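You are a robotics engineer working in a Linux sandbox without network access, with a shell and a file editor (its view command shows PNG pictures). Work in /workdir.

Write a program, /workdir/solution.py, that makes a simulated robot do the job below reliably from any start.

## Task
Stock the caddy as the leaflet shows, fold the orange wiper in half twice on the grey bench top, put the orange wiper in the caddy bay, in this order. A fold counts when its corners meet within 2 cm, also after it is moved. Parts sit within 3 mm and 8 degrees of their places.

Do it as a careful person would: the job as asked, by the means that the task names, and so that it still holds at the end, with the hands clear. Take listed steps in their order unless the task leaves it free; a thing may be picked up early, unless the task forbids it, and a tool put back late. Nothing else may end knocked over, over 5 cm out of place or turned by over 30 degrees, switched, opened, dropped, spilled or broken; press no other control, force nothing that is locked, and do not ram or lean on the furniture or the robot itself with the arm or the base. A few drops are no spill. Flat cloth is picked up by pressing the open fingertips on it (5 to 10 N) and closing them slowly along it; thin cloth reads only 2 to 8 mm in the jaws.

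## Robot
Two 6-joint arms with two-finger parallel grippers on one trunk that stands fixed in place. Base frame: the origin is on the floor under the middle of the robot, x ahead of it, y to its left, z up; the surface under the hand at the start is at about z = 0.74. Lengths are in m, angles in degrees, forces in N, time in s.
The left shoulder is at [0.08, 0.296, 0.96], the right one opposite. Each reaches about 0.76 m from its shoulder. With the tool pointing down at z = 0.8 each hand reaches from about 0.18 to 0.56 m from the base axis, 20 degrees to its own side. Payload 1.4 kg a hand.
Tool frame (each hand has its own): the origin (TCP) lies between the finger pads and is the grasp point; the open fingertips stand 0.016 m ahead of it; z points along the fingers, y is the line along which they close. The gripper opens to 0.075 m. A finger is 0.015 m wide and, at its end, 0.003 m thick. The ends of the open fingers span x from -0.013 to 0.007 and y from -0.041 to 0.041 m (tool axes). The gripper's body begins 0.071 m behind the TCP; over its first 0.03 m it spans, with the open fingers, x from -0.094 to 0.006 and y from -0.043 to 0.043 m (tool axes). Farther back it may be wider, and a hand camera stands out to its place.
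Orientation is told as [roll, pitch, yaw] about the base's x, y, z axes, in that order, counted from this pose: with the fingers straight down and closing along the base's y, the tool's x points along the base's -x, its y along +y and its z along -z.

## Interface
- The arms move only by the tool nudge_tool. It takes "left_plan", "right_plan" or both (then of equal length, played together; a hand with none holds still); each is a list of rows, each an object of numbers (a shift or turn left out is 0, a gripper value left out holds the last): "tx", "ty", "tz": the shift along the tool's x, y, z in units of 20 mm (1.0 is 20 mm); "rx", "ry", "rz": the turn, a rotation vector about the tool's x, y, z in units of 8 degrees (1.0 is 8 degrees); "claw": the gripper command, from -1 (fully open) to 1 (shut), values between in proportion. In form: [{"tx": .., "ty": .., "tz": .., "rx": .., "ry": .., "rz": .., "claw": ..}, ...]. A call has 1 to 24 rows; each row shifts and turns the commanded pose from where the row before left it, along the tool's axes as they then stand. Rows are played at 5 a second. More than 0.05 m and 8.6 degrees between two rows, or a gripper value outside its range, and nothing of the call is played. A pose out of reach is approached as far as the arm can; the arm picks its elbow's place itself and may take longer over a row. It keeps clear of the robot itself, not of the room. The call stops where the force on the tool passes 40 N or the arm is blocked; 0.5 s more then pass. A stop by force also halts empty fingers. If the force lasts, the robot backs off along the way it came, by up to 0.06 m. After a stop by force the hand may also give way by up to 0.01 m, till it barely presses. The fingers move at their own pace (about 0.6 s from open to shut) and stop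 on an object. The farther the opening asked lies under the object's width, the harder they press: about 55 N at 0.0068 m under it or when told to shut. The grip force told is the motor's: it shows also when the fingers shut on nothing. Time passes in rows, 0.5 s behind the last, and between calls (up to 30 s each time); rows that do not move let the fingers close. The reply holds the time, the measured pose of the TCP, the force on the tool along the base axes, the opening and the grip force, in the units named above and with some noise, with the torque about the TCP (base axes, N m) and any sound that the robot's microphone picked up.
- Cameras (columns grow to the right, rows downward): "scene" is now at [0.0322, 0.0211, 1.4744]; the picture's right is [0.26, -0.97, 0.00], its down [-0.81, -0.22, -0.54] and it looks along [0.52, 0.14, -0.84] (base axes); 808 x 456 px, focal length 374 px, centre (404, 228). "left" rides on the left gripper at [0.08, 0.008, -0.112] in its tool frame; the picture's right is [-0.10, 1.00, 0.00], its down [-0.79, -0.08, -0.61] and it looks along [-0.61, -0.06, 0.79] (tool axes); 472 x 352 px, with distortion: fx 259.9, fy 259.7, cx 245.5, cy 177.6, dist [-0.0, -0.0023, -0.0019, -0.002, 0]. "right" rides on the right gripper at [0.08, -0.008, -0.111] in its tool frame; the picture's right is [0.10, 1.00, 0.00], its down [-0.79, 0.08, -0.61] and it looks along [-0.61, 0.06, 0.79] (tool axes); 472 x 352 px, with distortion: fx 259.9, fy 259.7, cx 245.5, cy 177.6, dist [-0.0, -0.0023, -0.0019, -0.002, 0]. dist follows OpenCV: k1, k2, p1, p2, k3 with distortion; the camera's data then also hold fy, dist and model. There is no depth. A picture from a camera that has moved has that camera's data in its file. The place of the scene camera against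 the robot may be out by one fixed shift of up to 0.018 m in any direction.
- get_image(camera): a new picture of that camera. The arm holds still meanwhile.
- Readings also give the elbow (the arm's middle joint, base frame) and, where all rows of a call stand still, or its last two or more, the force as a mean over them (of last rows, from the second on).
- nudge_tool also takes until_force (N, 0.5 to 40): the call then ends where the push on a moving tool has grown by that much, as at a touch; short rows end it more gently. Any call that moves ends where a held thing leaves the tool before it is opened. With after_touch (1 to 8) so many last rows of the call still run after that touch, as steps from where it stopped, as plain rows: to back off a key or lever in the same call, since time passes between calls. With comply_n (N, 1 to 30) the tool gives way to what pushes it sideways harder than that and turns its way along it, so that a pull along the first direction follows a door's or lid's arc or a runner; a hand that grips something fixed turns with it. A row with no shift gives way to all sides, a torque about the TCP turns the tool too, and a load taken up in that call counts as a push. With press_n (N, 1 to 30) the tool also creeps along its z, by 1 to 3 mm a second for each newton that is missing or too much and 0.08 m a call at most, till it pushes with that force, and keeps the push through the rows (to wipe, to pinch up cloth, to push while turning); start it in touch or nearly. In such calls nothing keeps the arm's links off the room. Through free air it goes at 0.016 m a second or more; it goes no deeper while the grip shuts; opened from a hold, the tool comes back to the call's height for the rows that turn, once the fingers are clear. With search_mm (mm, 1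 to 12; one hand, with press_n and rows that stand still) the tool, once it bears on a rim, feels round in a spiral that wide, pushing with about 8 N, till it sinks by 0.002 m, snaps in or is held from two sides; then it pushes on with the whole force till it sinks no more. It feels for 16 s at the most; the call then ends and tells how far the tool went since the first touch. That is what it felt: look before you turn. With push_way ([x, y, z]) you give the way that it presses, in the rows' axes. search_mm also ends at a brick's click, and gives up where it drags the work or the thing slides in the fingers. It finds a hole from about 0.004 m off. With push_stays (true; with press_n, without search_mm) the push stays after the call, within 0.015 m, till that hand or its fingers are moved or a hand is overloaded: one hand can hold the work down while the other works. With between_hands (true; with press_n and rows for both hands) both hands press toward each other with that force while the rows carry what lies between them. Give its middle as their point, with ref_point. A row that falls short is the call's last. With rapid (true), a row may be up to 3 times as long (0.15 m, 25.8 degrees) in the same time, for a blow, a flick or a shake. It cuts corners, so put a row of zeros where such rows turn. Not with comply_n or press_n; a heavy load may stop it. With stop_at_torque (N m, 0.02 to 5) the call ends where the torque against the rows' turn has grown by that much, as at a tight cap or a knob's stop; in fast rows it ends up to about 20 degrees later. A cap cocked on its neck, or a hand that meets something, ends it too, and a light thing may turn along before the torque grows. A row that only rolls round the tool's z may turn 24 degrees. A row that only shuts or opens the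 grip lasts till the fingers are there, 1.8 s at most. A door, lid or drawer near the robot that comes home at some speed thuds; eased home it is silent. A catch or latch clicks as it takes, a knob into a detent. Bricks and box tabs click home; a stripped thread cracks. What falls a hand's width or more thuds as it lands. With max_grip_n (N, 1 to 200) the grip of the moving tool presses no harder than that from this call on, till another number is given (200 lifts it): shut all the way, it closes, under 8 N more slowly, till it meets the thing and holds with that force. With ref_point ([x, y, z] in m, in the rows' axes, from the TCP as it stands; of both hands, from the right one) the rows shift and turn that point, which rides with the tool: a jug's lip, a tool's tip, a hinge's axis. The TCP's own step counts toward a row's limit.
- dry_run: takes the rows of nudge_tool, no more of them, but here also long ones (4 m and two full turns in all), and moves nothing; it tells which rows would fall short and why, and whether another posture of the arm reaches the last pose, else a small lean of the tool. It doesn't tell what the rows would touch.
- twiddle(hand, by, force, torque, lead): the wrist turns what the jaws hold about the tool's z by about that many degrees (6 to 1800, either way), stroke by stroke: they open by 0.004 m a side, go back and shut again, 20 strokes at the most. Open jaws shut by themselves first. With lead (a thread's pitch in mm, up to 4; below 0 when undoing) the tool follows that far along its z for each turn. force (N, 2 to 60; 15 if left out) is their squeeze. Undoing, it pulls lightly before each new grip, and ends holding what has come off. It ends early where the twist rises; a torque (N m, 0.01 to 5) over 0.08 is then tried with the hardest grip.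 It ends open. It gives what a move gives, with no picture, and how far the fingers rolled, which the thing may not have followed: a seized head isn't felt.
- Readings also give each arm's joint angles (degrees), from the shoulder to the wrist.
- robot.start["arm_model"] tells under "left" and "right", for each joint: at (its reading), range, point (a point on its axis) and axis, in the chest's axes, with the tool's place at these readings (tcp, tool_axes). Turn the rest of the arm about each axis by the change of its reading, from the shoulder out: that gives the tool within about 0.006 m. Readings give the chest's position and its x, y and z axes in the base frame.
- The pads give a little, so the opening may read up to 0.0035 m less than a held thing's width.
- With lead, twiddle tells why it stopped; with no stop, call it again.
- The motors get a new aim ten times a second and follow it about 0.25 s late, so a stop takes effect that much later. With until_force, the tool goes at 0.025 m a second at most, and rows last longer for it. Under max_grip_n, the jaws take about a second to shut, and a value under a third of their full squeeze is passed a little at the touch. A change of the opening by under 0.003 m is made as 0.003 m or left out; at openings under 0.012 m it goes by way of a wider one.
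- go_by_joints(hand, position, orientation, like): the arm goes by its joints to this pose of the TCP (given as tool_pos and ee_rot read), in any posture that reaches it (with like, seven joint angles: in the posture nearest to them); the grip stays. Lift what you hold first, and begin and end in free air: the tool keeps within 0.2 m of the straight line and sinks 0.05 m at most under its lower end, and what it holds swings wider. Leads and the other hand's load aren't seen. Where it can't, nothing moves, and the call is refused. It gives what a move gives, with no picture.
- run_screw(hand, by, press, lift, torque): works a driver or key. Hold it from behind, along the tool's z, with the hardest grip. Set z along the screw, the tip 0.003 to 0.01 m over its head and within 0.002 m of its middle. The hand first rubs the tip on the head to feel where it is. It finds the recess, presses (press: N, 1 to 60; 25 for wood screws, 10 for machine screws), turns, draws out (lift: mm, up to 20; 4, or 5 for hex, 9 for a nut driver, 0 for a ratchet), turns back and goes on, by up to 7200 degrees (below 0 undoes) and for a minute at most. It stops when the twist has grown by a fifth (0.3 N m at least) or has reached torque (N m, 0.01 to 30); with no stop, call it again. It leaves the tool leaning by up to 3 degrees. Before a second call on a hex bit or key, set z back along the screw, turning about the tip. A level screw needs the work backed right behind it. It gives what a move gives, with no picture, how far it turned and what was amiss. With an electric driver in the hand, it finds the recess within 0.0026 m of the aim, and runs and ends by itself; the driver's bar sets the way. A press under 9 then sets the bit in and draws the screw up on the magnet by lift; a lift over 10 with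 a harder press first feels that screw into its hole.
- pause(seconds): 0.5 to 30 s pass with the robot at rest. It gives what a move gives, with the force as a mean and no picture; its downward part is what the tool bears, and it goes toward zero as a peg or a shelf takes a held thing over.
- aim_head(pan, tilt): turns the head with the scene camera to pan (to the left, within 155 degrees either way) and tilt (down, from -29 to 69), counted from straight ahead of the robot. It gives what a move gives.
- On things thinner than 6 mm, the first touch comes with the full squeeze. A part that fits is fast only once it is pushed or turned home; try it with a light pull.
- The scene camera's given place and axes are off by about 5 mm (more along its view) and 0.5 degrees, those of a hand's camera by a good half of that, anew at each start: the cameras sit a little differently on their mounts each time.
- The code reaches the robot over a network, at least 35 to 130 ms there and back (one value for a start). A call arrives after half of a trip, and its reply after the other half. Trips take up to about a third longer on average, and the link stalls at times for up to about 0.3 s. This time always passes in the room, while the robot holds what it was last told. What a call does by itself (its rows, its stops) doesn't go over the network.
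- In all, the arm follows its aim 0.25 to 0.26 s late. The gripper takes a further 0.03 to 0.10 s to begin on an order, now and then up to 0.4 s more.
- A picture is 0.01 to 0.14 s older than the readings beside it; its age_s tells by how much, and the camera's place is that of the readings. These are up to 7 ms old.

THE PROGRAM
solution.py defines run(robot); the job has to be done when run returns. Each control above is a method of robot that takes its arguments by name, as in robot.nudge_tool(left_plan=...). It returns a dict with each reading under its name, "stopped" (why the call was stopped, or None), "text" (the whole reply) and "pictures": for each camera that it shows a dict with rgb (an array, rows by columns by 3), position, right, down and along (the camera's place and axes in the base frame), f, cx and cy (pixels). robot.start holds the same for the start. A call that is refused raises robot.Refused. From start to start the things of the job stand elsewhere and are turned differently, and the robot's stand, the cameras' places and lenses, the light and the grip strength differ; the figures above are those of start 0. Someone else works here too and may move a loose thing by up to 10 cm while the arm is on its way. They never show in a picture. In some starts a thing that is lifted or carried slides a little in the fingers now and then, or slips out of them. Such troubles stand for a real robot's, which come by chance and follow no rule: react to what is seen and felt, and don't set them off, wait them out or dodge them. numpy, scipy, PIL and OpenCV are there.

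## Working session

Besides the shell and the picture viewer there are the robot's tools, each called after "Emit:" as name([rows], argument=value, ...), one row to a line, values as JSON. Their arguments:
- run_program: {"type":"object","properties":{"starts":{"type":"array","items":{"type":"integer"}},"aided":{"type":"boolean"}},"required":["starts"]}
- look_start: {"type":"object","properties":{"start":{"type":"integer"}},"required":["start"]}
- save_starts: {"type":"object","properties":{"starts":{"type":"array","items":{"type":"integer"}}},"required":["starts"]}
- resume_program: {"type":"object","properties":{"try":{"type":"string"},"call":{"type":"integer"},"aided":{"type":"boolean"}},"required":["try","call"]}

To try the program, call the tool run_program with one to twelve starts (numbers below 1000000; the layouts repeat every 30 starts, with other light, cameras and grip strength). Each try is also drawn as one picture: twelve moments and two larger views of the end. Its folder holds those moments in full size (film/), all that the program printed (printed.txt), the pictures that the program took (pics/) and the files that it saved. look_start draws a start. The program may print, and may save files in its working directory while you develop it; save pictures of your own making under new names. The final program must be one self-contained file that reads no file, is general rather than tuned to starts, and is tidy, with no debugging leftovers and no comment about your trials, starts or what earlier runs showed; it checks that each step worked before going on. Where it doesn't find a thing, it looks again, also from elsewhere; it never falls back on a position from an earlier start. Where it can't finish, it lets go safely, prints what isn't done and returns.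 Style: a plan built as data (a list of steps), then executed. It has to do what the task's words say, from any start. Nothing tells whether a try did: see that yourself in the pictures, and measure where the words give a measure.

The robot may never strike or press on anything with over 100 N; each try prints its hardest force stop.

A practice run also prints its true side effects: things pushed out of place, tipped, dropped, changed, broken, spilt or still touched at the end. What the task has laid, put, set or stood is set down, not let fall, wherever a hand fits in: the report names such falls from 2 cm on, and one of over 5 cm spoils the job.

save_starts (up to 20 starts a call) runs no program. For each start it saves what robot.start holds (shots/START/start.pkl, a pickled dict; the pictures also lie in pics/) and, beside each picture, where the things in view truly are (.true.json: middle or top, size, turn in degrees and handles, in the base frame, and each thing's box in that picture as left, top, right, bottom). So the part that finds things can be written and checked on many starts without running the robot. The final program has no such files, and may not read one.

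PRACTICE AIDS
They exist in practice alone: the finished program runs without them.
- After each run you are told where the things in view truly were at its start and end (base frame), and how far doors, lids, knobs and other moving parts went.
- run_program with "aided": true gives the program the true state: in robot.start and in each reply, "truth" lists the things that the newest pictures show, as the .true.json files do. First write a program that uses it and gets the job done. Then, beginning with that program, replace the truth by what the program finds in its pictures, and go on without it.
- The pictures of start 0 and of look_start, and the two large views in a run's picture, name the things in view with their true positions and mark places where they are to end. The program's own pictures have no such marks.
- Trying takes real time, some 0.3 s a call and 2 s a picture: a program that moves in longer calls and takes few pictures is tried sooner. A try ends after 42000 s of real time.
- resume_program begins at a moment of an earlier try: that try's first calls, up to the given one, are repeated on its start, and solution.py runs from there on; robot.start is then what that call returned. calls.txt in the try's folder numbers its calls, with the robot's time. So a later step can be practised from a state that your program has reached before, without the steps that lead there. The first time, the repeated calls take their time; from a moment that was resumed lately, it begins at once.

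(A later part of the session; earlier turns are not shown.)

```bash
cd /workdir/dev; cat ed.py; cat de.py; cat xlib.py; cat dbg.py; python3 de.py fold2 197 196 207 208 209 | tail -5
```

```text
def sub(f,a,b,n=1):
    f='src/'+f if '/' not in f else f
    s=open(f).read(); assert a in s,(f,a); open(f,'w').write(s.replace(a,b) if n==0 else s.replace(a,b,n))
def between(f,a,b,new):
    f='src/'+f if '/' not in f else f
    s=open(f).read(); i=s.index(a); j=s.index(b,i) if b else len(s); open(f,'w').write(s[:i]+new+s[j:])
W,H,S,F,R,ST,SV='60_wiper.py','62_handling.py','64_spreading.py','66_folding.py','90_run.py','50_stocking.py','45_survey.py'
import sys,re,glob,numpy as np,cv2
from lib import *
import lib; lib.dbg=lambda *a:None
items=[]
for pat in sys.argv[2:]:
  for R in sorted(glob.glob(f'../runs/{pat}_*')):
    last=None
    for l in open(R+'/log.txt'):
        m=re.search(r'\] # ('+sys.argv[1]+r') ([\d.]+) view (\d+)',l)
        if m and float(m[2])<0.03 and m[1]!=last:
            f=glob.glob(f'{R}/v{int(m[3]):03d}_scene.pkl')
            if f:
                v=load_view(f[0]); o=Outline(v,z=BENCH_Z+0.005); items.append((o.creased,R[8:].replace('_start',':')+':'+m[3],v,o))
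        if m: last=m[1]
        if '# spread' in l: last=None
items.sort(key=lambda a:a[0]); ims=[]
for c,n,v,o in items:
    ch=Chart(o.middle[:2]-0.1,o.middle[:2]+0.1,0.00143); im=np.clip(v.sample(v.project(ch.points(BENCH_Z+0.005)))*1.1,0,255).astype(np.uint8)[::-1,::-1,::-1].copy(); im=cv2.resize(im,(140,140))
    cv2.putText(im,f'{c:.3f}',(2,12),0,0.45,(0,0,0)); cv2.putText(im,n,(2,136),0,0.4,(0,0,0)); ims.append(im)
while len(ims)%10: ims.append(ims[0]*0)
cv2.imwrite('../view/v.png',np.vstack([np.hstack(ims[i:i+10]) for i in range(0,len(ims),10)]))
def stroke(rig,room,hand,start,end,height,weight=0,opening=0.0,heading=None,roll=0,tag='stroke',step=0.008,look=True):
    way=unit(at_height(end-start,0)); z=room.floor(start)+height
    if heading is None: heading=wrapped(heading_of(way)-90); heading=heading if abs(heading)<=90 else wrapped(heading+180)
    axes=rolled(tool_axes(heading,0),roll); a,b=at_height(start,z),at_height(end,z)
    travel(rig,room,{hand:at_tip(a+0.04*UP,axes)},jaws={hand:opening})
    n=max(int(np.linalg.norm(b-a)/step),2)
    if weight:
        touch_down(rig,{hand:at_tip(a,axes)},{hand:weight}); t0=tips(rig)[hand]; ST('touched')
        rig.press({hand:[at_tip(p,axes) for p in line(a,b,n)]},{hand:[weight*(0.5*way-UP)]*n}); t1=tips(rig)[hand]
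        lift_off(rig,{hand:weight},0.045)
    else:
        rig.settle({hand:at_tip(a,axes)},within=0.0015,step=0.02); t0=tips(rig)[hand]; ST('touched')
        rig.move({hand:[at_tip(b,axes)]},step=step,touching=True); t1=tips(rig)[hand]
        rig.shift({hand:0.045*UP})
    dbg('ST tips',fmt(t0-a),fmt(t1-b))
    if look: rig.look(hand)
    ST(tag+f' v{_D.n-1}')
def pin(rig,room,hand,point,weight=5.0,heading=40,lean=25):
    pose=at_tip(at_height(point,room.floor(point)+0.004),tool_axes(heading,lean))
    travel(rig,room,{hand:shifted(pose,0.04*UP)},jaws={hand:0.02}); touch_down(rig,{hand:pose},{hand:weight}); ST('pinned')
def TC(): return W('_')[_D.ids]
def begin(robot,ids):
    rig,caddy=dev_setup(robot,False); rig.look('scene'); room=dev_room(caddy,rig.arms); _D.ids=ids; _D.tag='x'; return rig,room
def touches(hem,corners,a=0.016,b=0.016):
    return {hand:[Pinch(corner+np.array([a,b])@hem.ways(hand),level(heading_of(hem.along)+turn),0.001,facing=hem.inward,weight=2.5,cost=(turn/20)**2) for turn in (0,-20,20)] for hand,corner in corners.items()}
def drag(rig,room,holds,shifts,weight=2.5,tag='drag'):
    hover_over(rig,room,holds,0.025); c0=TC()
    weights=dict.fromkeys(holds,weight); misses=touch_down(rig,{h:x.pose() for h,x in holds.items()},weights); t0=tips(rig,holds)
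    n=int(max(map(np.linalg.norm,shifts.values()))/0.005)+2
    rig.press({h:[shifted(x.pose(),misses[h]+s*shifts[h]) for s in line(0,1,n)] for h,x in holds.items()},{h:[weight*(0.5*unit(shifts[h])-UP)]*n for h in holds}); t1=tips(rig,holds); c1=TC()
    lift_off(rig,weights,0.045); [rig.look(h) for h in holds]; c2=TC()
    for h in holds:
        ks=({'left':(1,0),'right':(2,3)}[h] if np.linalg.norm(c0[0]-c0[3])>0.2 else (3,2,1,0))
        dbg('ST ',h[0],'want',fmt(shifts[h][:2]),'tip',fmt((t1[h]-t0[h])[:2]),'held',fmt((c1-c0)[ks[0]]),'free',*[fmt((c2-c0)[k]) for k in ks])
    ST(f'{tag} v{_D.n-1}')
def crease_pleat(rig,room,o,hand,share=0.5,gap=0.004,opening=0.04,weight=7.0,facing=None):
    edge=side_edge(Outline(o.view,z=room.floor(o.middle)+0.004),hand); p=edge.corners['left']+share*edge.length*edge.along
    ps=[Pinch(at_height(p+(gap+g)*edge.inward,room.floor(p)+0.003),edge.along,opening,facing=f*edge.inward,weight=weight) for f,g in ((1,-0.007),(-1,0.007)) if facing in (None,f)]
    holds=choose_holds(room,{hand:ps},rig.arms[other(hand)].balls); hover_over(rig,room,holds,0.04)
    oo=Outline(rig.look(hand),p,p[2]); off=(oo.points[oo.sure]-p)@np.c_[edge.along,edge.inward]; m=(np.abs(off[:,0])<0.03)&(np.abs(off[:,1])<0.02)
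    d=np.median(off[m,1]) if m.sum()>10 else 0; dbg('ST sighted',round(1e3*d))
    hold=close_on(rig,{hand:holds[hand].moved(pose_of(d*edge.inward))})[hand]; ST(f'closed v{_D.n-1}')
    return edge,hold
def unpleat(rig,room,hand,hold,end,weight=3.0):
    rig.look(hand); ST(f'down v{_D.n-1}')
    rig.shift({hand:0*UP},jaws={hand:0.04},rest=2); rig.shift({hand:0.05*UP}); rig.look(hand); ST(f'free v{_D.n-1}')
def apex_grip(rig,room,o,hand,depth=0.022,heading=-45,facing=None,pinned=0):
    o=Outline(o.view,z=room.floor(o.middle)+0.004); tip=o.frame[(o.frame@level(heading)).argmax()]; ahead=unit(at_height(o.frame.mean(0)-tip,0)); across=np.cross(UP,ahead)
    def ps(tip,fs):
        if pinned: GATHERS[5]=(depth,pinned,5.0); return [gather(at_height(tip,WIPER_Z),ahead,f*across,5).moved(pose_of(-f*0.007*across)) for f in fs]
        return [Pinch(at_height(tip+(depth-0.007*f-0.007)*ahead,BENCH_Z),across,min(2*depth+0.016,0.075),facing=f*ahead,weight=4.5) for f in fs]
    holds=choose_holds(room,{hand:ps(tip,(facing,) if facing else (1,-1))},rig.arms[other(hand)].balls); hover_over(rig,room,holds,0.04)
    oo=Outline(rig.look(hand),tip,tip[2]); pts=oo.points[oo.sure]; t2=pts[(pts@ahead).argmin()]; d=at_height(t2-tip,0); dbg('ST sighted',fmt(d))
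    if np.linalg.norm(d)>0.02: d*=0
    hold=close_on(rig,{hand:holds[hand].moved(pose_of(d))})[hand]; ST(f'closed v{_D.n-1}')
    return ahead,hold
def pat(rig,room,o,a=0.018,b=0.025,weight=4.0,opening=0.025,turn=0):
    hem=Hem.near(Outline(o.view,z=room.floor(o.middle)+0.004)); c=hem.corners['left']
    holds=choose_holds(room,{'left':[Pinch(c+a*hem.inward+b*hem.along+0.002*UP,level(heading_of(hem.along)+turn),opening,facing=hem.inward)]},rig.arms['right'].balls)
    hover_over(rig,room,holds,0.04); touch_down(rig,{'left':holds['left'].pose()},{'left':weight}); lift_off(rig,{'left':weight},0.04); rig.look('left'); ST(f'patted v{_D.n-1}')
def comb(rig,room,o,x,height=0.008,start=0.10,end=-0.004,opening=0.075,hand='left',tag='comb',weight=0):
    hem=Hem.near(Outline(o.view,z=room.floor(o.middle)+0.004)); c=hem.corners['left']+x*hem.inward
    stroke(rig,room,hand,c+start*hem.along,c+end*hem.along,height,weight=weight,opening=opening,heading=heading_of(hem.along)+(hand=='right')*180,tag=tag,step=0.012)
def iron(rig,room,o,hand='left',a=0.016,span=0.06,over=0.004,rise=0.002,weight=5.0,turn=0):
    hem=Hem.near(Outline(o.view,z=room.floor(o.middle)+0.004)); c=hem.corners[hand]; out=-SIDE[hand]*hem.along; out=level(heading_of(out)+SIDE[hand]*turn)
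    holds=choose_holds(room,{hand:[Pinch(c+a*hem.inward+(over-span/2)*out+0.002*UP,out,span,-out*span/2,hem.inward,rise=rise)]},rig.arms[other(hand)].balls); hold=holds[hand]
    travel(rig,room,{hand:shifted(hold.pose(0),0.04*UP)},jaws={hand:0.003})
    miss=touch_down(rig,{hand:hold.pose(0)},{hand:weight})[hand]; ops=line(0.003,span,12); ST('pinned')
    rig.press({hand:[shifted(hold.pose(e),miss) for e in ops]},{hand:[3*out-weight*UP]*len(ops)},{hand:ops}); rig.look(hand); ST(f'swept v{_D.n-1} {fmt(tips(rig)[hand]-hold.pinch.place)}')
    lift_off(rig,{hand:weight},0.04); rig.look(hand); ST(f'ironed v{_D.n-1}')
# ---- dev only
import pickle as _pk, time as _time, os as _os
np.set_printoptions(precision=4, suppress=True, linewidth=200)
class _D: n=0; t0=_time.time(); truth={}; calls=0; time=0; on=True; last=None; tag=''
def dbg(*a):
    if _D.on: print(f'[{_time.time()-_D.t0:.0f}s c{_D.calls} t{_D.time}]',*a,file=open('log.txt','a'))
    else: print(*a)
def dbg_move(rig,hand,reply,options):
    arm=rig.arms[hand]
    print(f'c{_D.calls} t{reply["time"]}',hand,'at',arm.point,'off',np.round((arm.read[:3,3]-pose_at(hand,arm.aim)[:3,3])*1e3,1),np.round(arm.angles-arm.aim,2),'F',arm.force,'open',arm.opening,options,reply['stopped'],
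          [l for l in reply['text'].split('\n') if not l.startswith(('left_','right_','time:','chest','head pan')) and 'joints allow' not in l],file=open('moves.txt','a'))
def dbg_view(rig,camera,view):
    view.n=_D.n; d=dict(vars(view)); d['rgb']=np.clip(np.round(view.rgb),0,255).astype(np.uint8)
    view.n=_D.n
    _pk.dump(dict(view=d,cam=camera,truth=_D.truth,calls=_D.calls),open(f'v{_D.n:03d}_{camera}.pkl','wb')); _D.n+=1
def dbg_save(name,**k):
    if _D.on: _pk.dump(k,open(f's{_D.n:03d}_{name}.pkl','wb'))
def dbg_img(name,im):
    if _D.on: cv2.imwrite(f'i{_D.n:03d}_{name}.png',np.clip(im,0,255).astype(np.uint8)[...,::-1])
class Rec:
    def __init__(s,r):
        s._r=r; s.start=r.start; s.Refused=r.Refused; s._t(r.start)
    def _t(s,rep):
        _D.last=rep; _D.time=rep.get('time',_D.time)
        _D.truth={**_D.truth,**{t['name']:t for t in rep.get('truth') or []}}
    def __getattr__(s,n):
        def f(**k):
            rep=getattr(s._r,n)(**k); _D.calls+=1; s._t(rep); return rep
        return f
def load_view(f):
    d=_pk.load(open(f,'rb')); v=View.__new__(View); v.arms_in_view=[]; vars(v).update(d['view']); v.rgb=v.rgb.astype(np.float32); v.truth=d['truth']; v.cam=d['cam']; v.calls=d['calls']; v.n=f[-14:]
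    if int(f.split('/')[-2].split('_')[0])<=136 and v.tool is not None: v.pose=shifted(v.pose,-0.001*UP); v.tool=shifted(v.tool,-0.001*UP)
    return v
def start_sig(robot):
    p=robot.start['pictures']; return tuple(np.round(np.r_[p['scene']['position'],robot.start['head pan, tilt']],3).tolist())
def dev_setup(robot,park=True):
    rig=Rig(robot); sig=start_sig(robot) if {'left','scene'}<=set(robot.start.get('pictures',{})) else None
    if park:
        rig.swing({h:park_pose(h) for h in SIDE}); rig.take(robot.aim_head(pan=0,tilt=57))
    if sig in _CAL or (sig is None and _USE):
        c=_CAL[sig or _USE]
        for h,a in rig.arms.items(): a.errors,a.camera_error=map(np.array,c['arms'][h])
        rig.scene_error=np.array(c['scene']); caddy=np.array(c['caddy'])
    else:
        view=rig.look('scene'); seen=find_caddy(view)
        caddy=calibrate(rig,find_room(view,rig.arms))
        rig.scene_error=fit_scene_camera(view,caddy,seen)
    dbg_save('cal',sig=sig,caddy=caddy,arms={h:(a.errors,a.camera_error) for h,a in rig.arms.items()},scene=rig.scene_error)
    _D.caddy=caddy
    return rig,caddy
def mine(points): return np.array(points)
def W(tag=''):
    if 'orange wiper' not in _D.truth: return
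    w=_D.truth['orange wiper']; c=mine(w['own_corners']); tag=='_' or dbg('wiper',tag,np.round(c,3).tolist(),w['lies_open'],w['top_z'],'sides',np.round(np.linalg.norm(c-np.roll(c,1,0),axis=1),3)); return c
def dev_room(caddy,arms=None):
    cx,cy=caddy[:2,3]
    lx,ly=_D.truth['leaflet']['centre'][:2] if 'leaflet' in _D.truth else (cx+0.35,cy-0.08)
    return Room(arms or {h:Arm(h) for h in SIDE},caddy,cx-0.19,cy+0.385,pose_of([lx,ly,BENCH_Z])@turn_about_z(_D.truth['leaflet']['yaw']+90 if 'leaflet' in _D.truth else 0)@small_motion([-0.097,0,0,0,np.radians(LEAFLET_LEAN),0]),{**{k:Part(k,at_height(carry(caddy,k.socket),BAY_Z)) for k in KINDS},**{k.name:Part(k,at_height(_D.truth[k.name]['centre'],BENCH_Z)) for k in KINDS if k.name in _D.truth}})
def FE(tag):
    c=W(tag)
    if c is None: return
    d=lambda i,j:np.linalg.norm(c[i]-c[j]); dbg(tag,'fold1 err',np.round(min([d(0,1),d(2,3)],[d(0,3),d(1,2)],key=max),4),'all',round(max(d(i,j) for i in range(4) for j in range(i)),4))
def survey(rig,tag):
    o=Outline(rig.look('scene')); dbg('#',tag,round(o.area,4)); dbg('tips',[(np.round(c.point[:2],3).tolist(),round(c.angle),c.lengths.tolist(),round(float(c.blunt),3)) for c in o.corners]); FE('# '+tag); return o
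def SE(tag):
    c=W(tag)
    if c is None: return
    pairs=min([(0,1),(3,2)],[(0,3),(1,2)],key=lambda ps:max(np.linalg.norm(c[i]-c[j]) for i,j in ps))
    u=unit(at_height(c[list(pairs[0])].mean(0)-c[list(pairs[1])].mean(0),0)); u*=np.sign(u[0]); w=np.cross(u,UP)
    dbg('strip errors (along, out)',[(np.round(c[i,:2],3).tolist(),np.round(1e3*np.array([(c[i]-c[j])@u,(c[i]-c[j])@w,c[i,2]-c[j,2]])).tolist()) for i,j in pairs])

def true_of(room,kind):
    t=_D.truth.get(kind.name); c=_D.truth.get('care caddy')
    if not t or not c: return None
    M=getattr(_D,'M',None)
    if M is None: M=_D.M=_D.caddy@np.linalg.inv(caddy_pose(*c['centre'][:2],c['yaw']+90))
    return carry(M,t['centre']),t['tilt']
def dbg_part(tag,view,room,part,*a):
    t=true_of(room,part.kind)
    dbg(tag,getattr(view,'n',''),part.kind.name,np.round(a,2),*(() if t is None else ('err',np.round(1e3*(part.middle-t[0]),1),'tilt',round(part.tilt,1),t[1])))

def dbg_sink(tag,rig,room,seat):
    a=rig.arms['left']; p=room.held.moved(a.pose); t=true_of(room,seat.kind); fw=unit(np.cross(UP,a.pose[:3,1]))*-1; R=np.array([fw,np.cross(UP,fw),UP])
    dbg(tag,seat.kind.name[:6],'est',np.round(1e3*R@(p.foot-seat.foot),1),*(() if t is None else ('true',np.round(1e3*R@(t[0]-seat.kind.seat(_D.caddy).middle),1),'tilt',t[1])),'F',np.round(R@a.force,1),'lean',round(np.degrees(np.arccos(-a.pose[2,2]))))
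def order_corners(c):
    """ids of the true corners from the bottom of the stack to its top"""
    near=np.argsort(c[:,0])[:2]; far=np.argsort(c[:,0])[2:]; nl,nr=sorted(near,key=lambda k:-c[k,1]); fl,fr=sorted(far,key=lambda k:-c[k,1]); _D.ids=[fr,nr,nl,fl]
def fmt(p): return '('+','.join(f'{1e3*x:.0f}' for x in p)+')'
def ST(tag):
    c=W('_')
    if c is None or not hasattr(_D,'ids'): return
    c=c[_D.ids]
    if np.linalg.norm(c[0]-c[3])>0.2: dbg('ST',tag,'L',fmt(c[2]-c[3]),'R',fmt(c[1]-c[0]))
    else: dbg('ST',tag,*[fmt(p) for p in c[1:]-c[0]],'all',round(1e3*pdist(c).max()))
def dbg_plies(hem,seen,outline):
    c=W('_'); n=_D.n-len(seen)
    dbg('PLIES',n,*[f'{h[0]} {fmt((s[1]-s[0])[:2])}' for h,s in seen.items()]); ST('look')
    dbg_save('plies',tag=_D.tag,hem=hem.corners,seen=seen,all=None if c is None or not hasattr(_D,'ids') else c[_D.ids],views={h:n+k for k,h in enumerate(seen)},scene=outline.view.n)
def dbg_behind(view,places):
    c=W('_'); dbg('BEHIND',view.n,round(float(view.sample(view.project(places), wiper_cover(view)).mean()),2),'' if c is None or not hasattr(_D,'ids') else np.round(1e3*(c[_D.ids,2]-BENCH_Z)))
def dbg_flat():
    c=W('flat')
    if c is not None: order_corners(c)
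def dbg_survey(o):
    dbg('#',_D.tag,round(o.area,4),'view',_D.n-1); FE('# '+_D.tag)
    if _D.tag!='spread': ST(_D.tag)
def dbg_trouble(e):
    import traceback
    dbg('TROUBLE',_D.tag,e)
    if not isinstance(e,Trouble): dbg('CRASH',traceback.format_exc())
_TAGS={'spread the wiper out':'spread','fold the wiper in half':'fold1','smooth the first fold':'iron1','fold the wiper in half again':'fold2','smooth the second fold':'iron2','put the wiper into the bay':'stow','smooth the wiper in the bay':'bay'}
from scipy.spatial.distance import pdist
class TimeUp(Exception): pass
def dbg_step(step,rig,room):
    _D.tag=_TAGS.get(step.name,step.name.replace('put the ','').replace(' into its socket','').replace(' ','_'))
    if _D.time>getattr(_D,'until',1e9) and (_D.tag=='spread' or _D.time>_D.until+250): raise TimeUp()
def dbg_result(step,room,ok):
    dbg('RESULT',room.goes[-1].replace(' ','') if _D.tag=='spread' and room.goes else _D.tag,ok)
```

View /workdir/view/v.png

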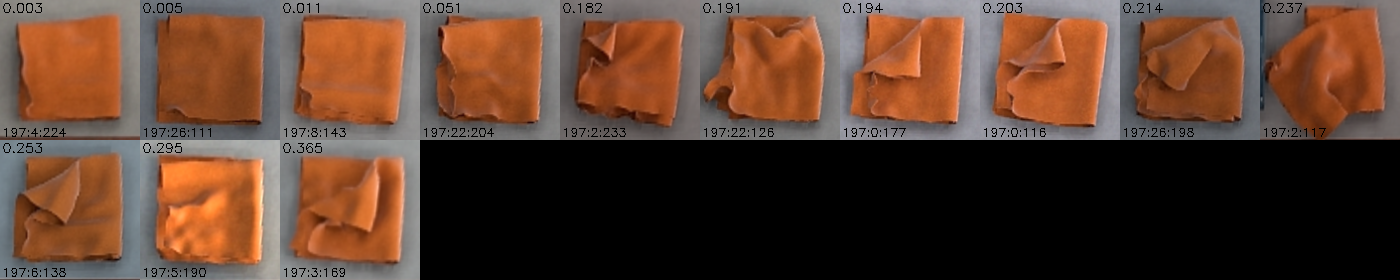

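```bash
cd /workdir/dev; cat > e.py <<'EOF'
from ed import *
between(F,'def smooth_corners(','def sight_plies(','''def stroke(rig, room, pinches):
    """Set shut fingertips down and open them: the inner one pins the plies while the outer one glides over them."""
    openings = line(0.003, STROKE, 12)
    for holds in in_turns(rig, room, pinches):
        hover_over(rig, room, holds, 0.035, 0.003)
        weights = {hand: hold.pinch.weight for hand, hold in holds.items()}
        misses = touch_down(rig, {hand: hold.pose(0) for hand, hold in holds.items()}, weights)
        rig.press({hand: [shifted(hold.pose(each), misses[hand]) for each in openings] for hand, hold in holds.items()},
                  {hand: [3 * hold.pinch.way - weights[hand] * UP] * len(openings) for hand, hold in holds.items()},
                  dict.fromkeys(holds, openings))
        lift_off(rig, weights, 0.035)
        [rig.look(hand) for hand in holds]; ST(f'ironed v{_D.n-1}')  #dbg


def smooth_corners(rig, room, outline):
    """Stroke curls and ripples out of the folded cloth's corners; the second stroke ends on the hem."""
    hem, corners = corners_to_mind(room, outline)
    for inset in (0.0, 0.008):
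        stroke(rig, room, {hand: corner_strokes(hem, corner, inset) for hand, corner in corners.items()})


def smooth_stack(rig, room, outline):
    """Roll out the far corner if it has lagged behind in the second fold, and smooth the near one."""
    for _ in range(2):
        dbg('ST creased', round(outline.creased, 3))  #dbg
        if outline.creased < CREASED:
            break
        far = Hem.near(top_outline(room, outline), 0)
        diagonal = unit(far.ways("left").sum(0))
        for end in (0.085, 0.045, 0.005):
            stroke(rig, room, {"right": [stroke_to(far.corners["left"] + end * diagonal, diagonal)]})
        outline = look_over(rig, room)
    smooth_corners(rig, room, outline)


''')
between(F,'def corner_strokes(','def in_turns(','''def stroke_to(end, inward, facing=None, cost=0):
    """A pinch that is to be opened, so that its outer fingertip glides to an end."""
    return Pinch(end + STROKE / 2 * inward + 0.001 * UP, -inward, STROKE, inward * STROKE / 2, facing, cost, rise=0.0012, weight=5.0)


def corner_strokes(hem, corner, inset):
    """Strokes along either edge that end at an inset from a corner."""
    return [stroke_to(hem.corners[corner] + (0.019 - 0.003 * facing) * aside + inset * way, way, facing * aside, cost)
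            for cost, (aside, way) in zip((0, 10), permutations(hem.ways(corner))) for facing in (1, -1)]


''')
EOF
python3 e.py; sed -i 's/^def stroke(/def xstroke(/; s/    stroke(rig,room,hand/    xstroke(rig,room,hand/' xlib.py; grep -n "stroke" src/*.py | grep -v 66_; ./X2.sh x10.py 209_start0 318 '[-4,-3]' ; cat X.py; tail -5 ../solution.py | cut -c1-200; grep -n "begin(robot" ../solution.py
```

```text
"""X.py template 'args' RUN call : build an experiment for a resume; IDS are worked out from the log"""
import sys,re,subprocess,numpy as np
t,a,run,call=sys.argv[1:5]; ids=[1,2,3,0]
import os
log=f"../runs/{os.environ.get('FROM',run)}/log.txt"; call=os.environ.get("AT",call)
for l in open(log):
    m=re.match(r'\[\d+s c(\d+) t[\d.]+\] wiper flat (\[\[.*?\]\])',l)
    if m and int(m[1])<=int(call):
        c=np.array(eval(m[2])); near=np.argsort(c[:,0])[:2]; far=np.argsort(c[:,0])[2:]; nl,nr=sorted(near,key=lambda k:-c[k,1]); fl,fr=sorted(far,key=lambda k:-c[k,1]); ids=[int(k) for k in (fr,nr,nl,fl)]
open('cur.py','w').write(open(t).read().replace('ARGS',a).replace('IDS',str(ids)))
subprocess.run(['python3','build.py','cur.py',run.split('start')[1]])
_run=run
def run(robot):
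    try: _run(Rec(robot))
    except Exception:
        import traceback; dbg(traceback.format_exc()[-900:])
3166:def begin(robot,ids):
3216:    rig,room=begin(robot,[1, 2, 3, 0]); plan=make_plan()
```

```bash
cd /workdir/dev; ./X2.sh x10.py 197_start0 318 '[-4,-3]'; grep -n "begin(robot,\[" ../solution.py; head -3 ../runs/209_start0/calls.txt; wc -l ../runs/209_start0/calls.txt
```

```text
3216:    rig,room=begin(robot,[1, 2, 3, 0]); plan=make_plan()
1 3.2 s nudge_tool
2 4.5 s aim_head
3 4.5 s get_image
395 ../runs/209_start0/calls.txt
```

Emit:
resume_program(try="209_start0", call=318, aided=true)

```text
start 0: the program ran to its end; ended at 599 s after 61 calls; force stops 0; side effects: none; picture: runs/210_start0/film.png
truly, at the start (base frame, m): spirit bottle middle [0.304, 0.44, 0.778], turned 89.0 degrees; grease pot middle [0.709, 0.355, 0.764], turned -65.0 degrees; polish bottle middle [0.298, 0.344, 0.774], turned 88.0 degrees; swab tube middle [0.407, 0.429, 0.78], turned 78.0 degrees; brass brush middle [0.587, 0.288, 0.781], turned -69.0 degrees; go gauge middle [0.465, 0.403, 0.773], turned -94.0 degrees; loupe middle [0.537, 0.34, 0.761], turned -34.0 degrees; no-go gauge middle [0.393, 0.343, 0.773], turned -64.0 degrees; bristle brush middle [0.352, 0.333, 0.781], turned -68.0 degrees; orange wiper middle [0.424, -0.151, 0.764], its own corners [[0.425, -0.152, 0.741], [0.429, -0.251, 0.747], [0.478, -0.137, 0.753], [0.371, -0.069, 0.741]], 18% lying open; grey bench top top [0.598, -0.06, 0.74], turned -90.0 degrees; caddy bay top [0.398, 0.155, 0.744], turned -90.0 degrees; care caddy middle [0.448, 0.155, 0.752], turned -90.0 degrees
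truly, at the end (base frame, m): oil bottle middle [0.57, 0.229, 0.788], turned -162.0 degrees; spirit bottle middle [0.57, 0.193, 0.781], turned -37.0 degrees; grease pot middle [0.569, 0.155, 0.768], turned -11.0 degrees; polish bottle middle [0.57, 0.117, 0.778], turned -40.0 degrees; swab tube middle [0.57, 0.082, 0.784], turned 66.0 degrees; brass brush middle [0.522, 0.23, 0.785], turned -74.0 degrees; go gauge middle [0.521, 0.191, 0.776], turned -177.0 degrees; loupe middle [0.52, 0.154, 0.765], turned -46.0 degrees; no-go gauge middle [0.522, 0.117, 0.777], turned -89.0 degrees; bristle brush middle [0.521, 0.082, 0.785], turned -93.0 degrees; orange wiper middle [0.371, -0.24, 0.745], its own corners [[0.3, -0.322, 0.754], [0.285, -0.291, 0.741], [0.328, -0.31, 0.741], [0.29, -0.297, 0.746]], 28% lying open; grey bench top top [0.598, -0.06, 0.74], turned -90.0 degrees; caddy bay top [0.398, 0.155, 0.744], turned -90.0 degrees
```

```bash
cd /workdir/dev; ./T.sh; ls ../runs/210_start0/*.pkl | xargs -n1 basename | tr '\n' ' '; cat full.py
```

```text
c2 fold2 L (-3,-30,2) R (46,-24,4)
c4 taking L (-3,-30,2) R (46,-24,4)
c11 closed [0.0027]
c19 down (42,-19,4) (-1,9,22) (6,22,27) all 59
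c23 fold2 (42,-19,3) (-4,6,5) (-1,5,22) all 53
c23 RESULT fold2 True
c23 creased 0.306
c29 ironed v9 (42,-19,2) (-4,6,6) (-1,6,22) all 54
c35 ironed v10 (42,-19,0) (1,4,6) (6,-7,21) all 47
c41 ironed v11 (43,-19,0) (6,0,8) (14,-15,20) all 47
c43 iron2 (43,-19,0) (6,0,8) (14,-15,20) all 47
c43 creased 0.009
c51 ironed v13 (43,-19,0) (5,-1,5) (14,-27,13) all 47
c57 ironed v14 (43,-19,0) (5,-6,5) (15,-31,13) all 47
c59 iron2 (43,-19,0) (5,-6,5) (15,-31,13) all 47
c61 look (43,-19,0) (5,-6,5) (15,-31,13) all 47
c61 RESULT iron2 False
s000_cal.pkl s017_plies.pkl v000_scene.pkl v001_scene.pkl v002_right.pkl v003_right.pkl v004_right.pkl v005_right.pkl v006_right.pkl v007_right.pkl v008_scene.pkl v009_right.pkl v010_right.pkl v011_right.pkl v012_scene.pkl v013_right.pkl v014_right.pkl v015_scene.pkl v016_right.pkl import sys,glob,pickle,numpy as np,cv2
from lib import *
# full.py cols scale RUN:n,n : whole pictures upright with true corners
cols=int(sys.argv[1]); S=float(sys.argv[2]); ims=[]
for a in sys.argv[3:]:
    R,ns=a.split(':'); fs=sorted(glob.glob(f'../runs/{R}v*.pkl' if R.endswith('/') else f'../runs/{R}/v*.pkl'))
    for n in ns.split(','):
        if int(n)>=len(fs): continue
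        n=max(min(int(n),len(fs)-1),-len(fs)); v=load_view(fs[int(n)]); im=v.rgb; w=v.truth.get('orange wiper'); c=v.project(np.array(w['own_corners'])) if w else []
        if v.cam=='scene':
            m=v.project(np.array(w['centre'])).astype(int); im=cv2.resize(cv2.getRectSubPix(im,(236,176),tuple(map(float,m))),(472,352),interpolation=cv2.INTER_CUBIC); c=(c-m+[118,88])*2
        else: im=im[::-1,::-1]; c=np.array([471,351])-c if w else []
        im=cv2.resize(np.ascontiguousarray(im),None,fx=S,fy=S,interpolation=cv2.INTER_CUBIC); im=np.clip(im*1.2,0,255).astype(np.uint8)[...,::-1].copy(); cv2.putText(im,fs[int(n)].split('/')[-1][:-4],(2,14),0,0.5,(0,255,0))
        for k,p in enumerate(c): cv2.circle(im,tuple(int(x*S) for x in p),2,[(255,0,0),(0,255,0),(255,255,0),(255,0,255)][k],-1)
        ims.append(im)
while len(ims)%cols: ims.append(ims[0]*0)
cv2.imwrite('../view/v.png',np.vstack([np.hstack(ims[i:i+cols]) for i in range(0,len(ims),cols)]))
```

```bash
cd /workdir/dev; python3 full.py 3 0.9 210_start0:8,9,10,11,12,15
```

```text
(no output)
```

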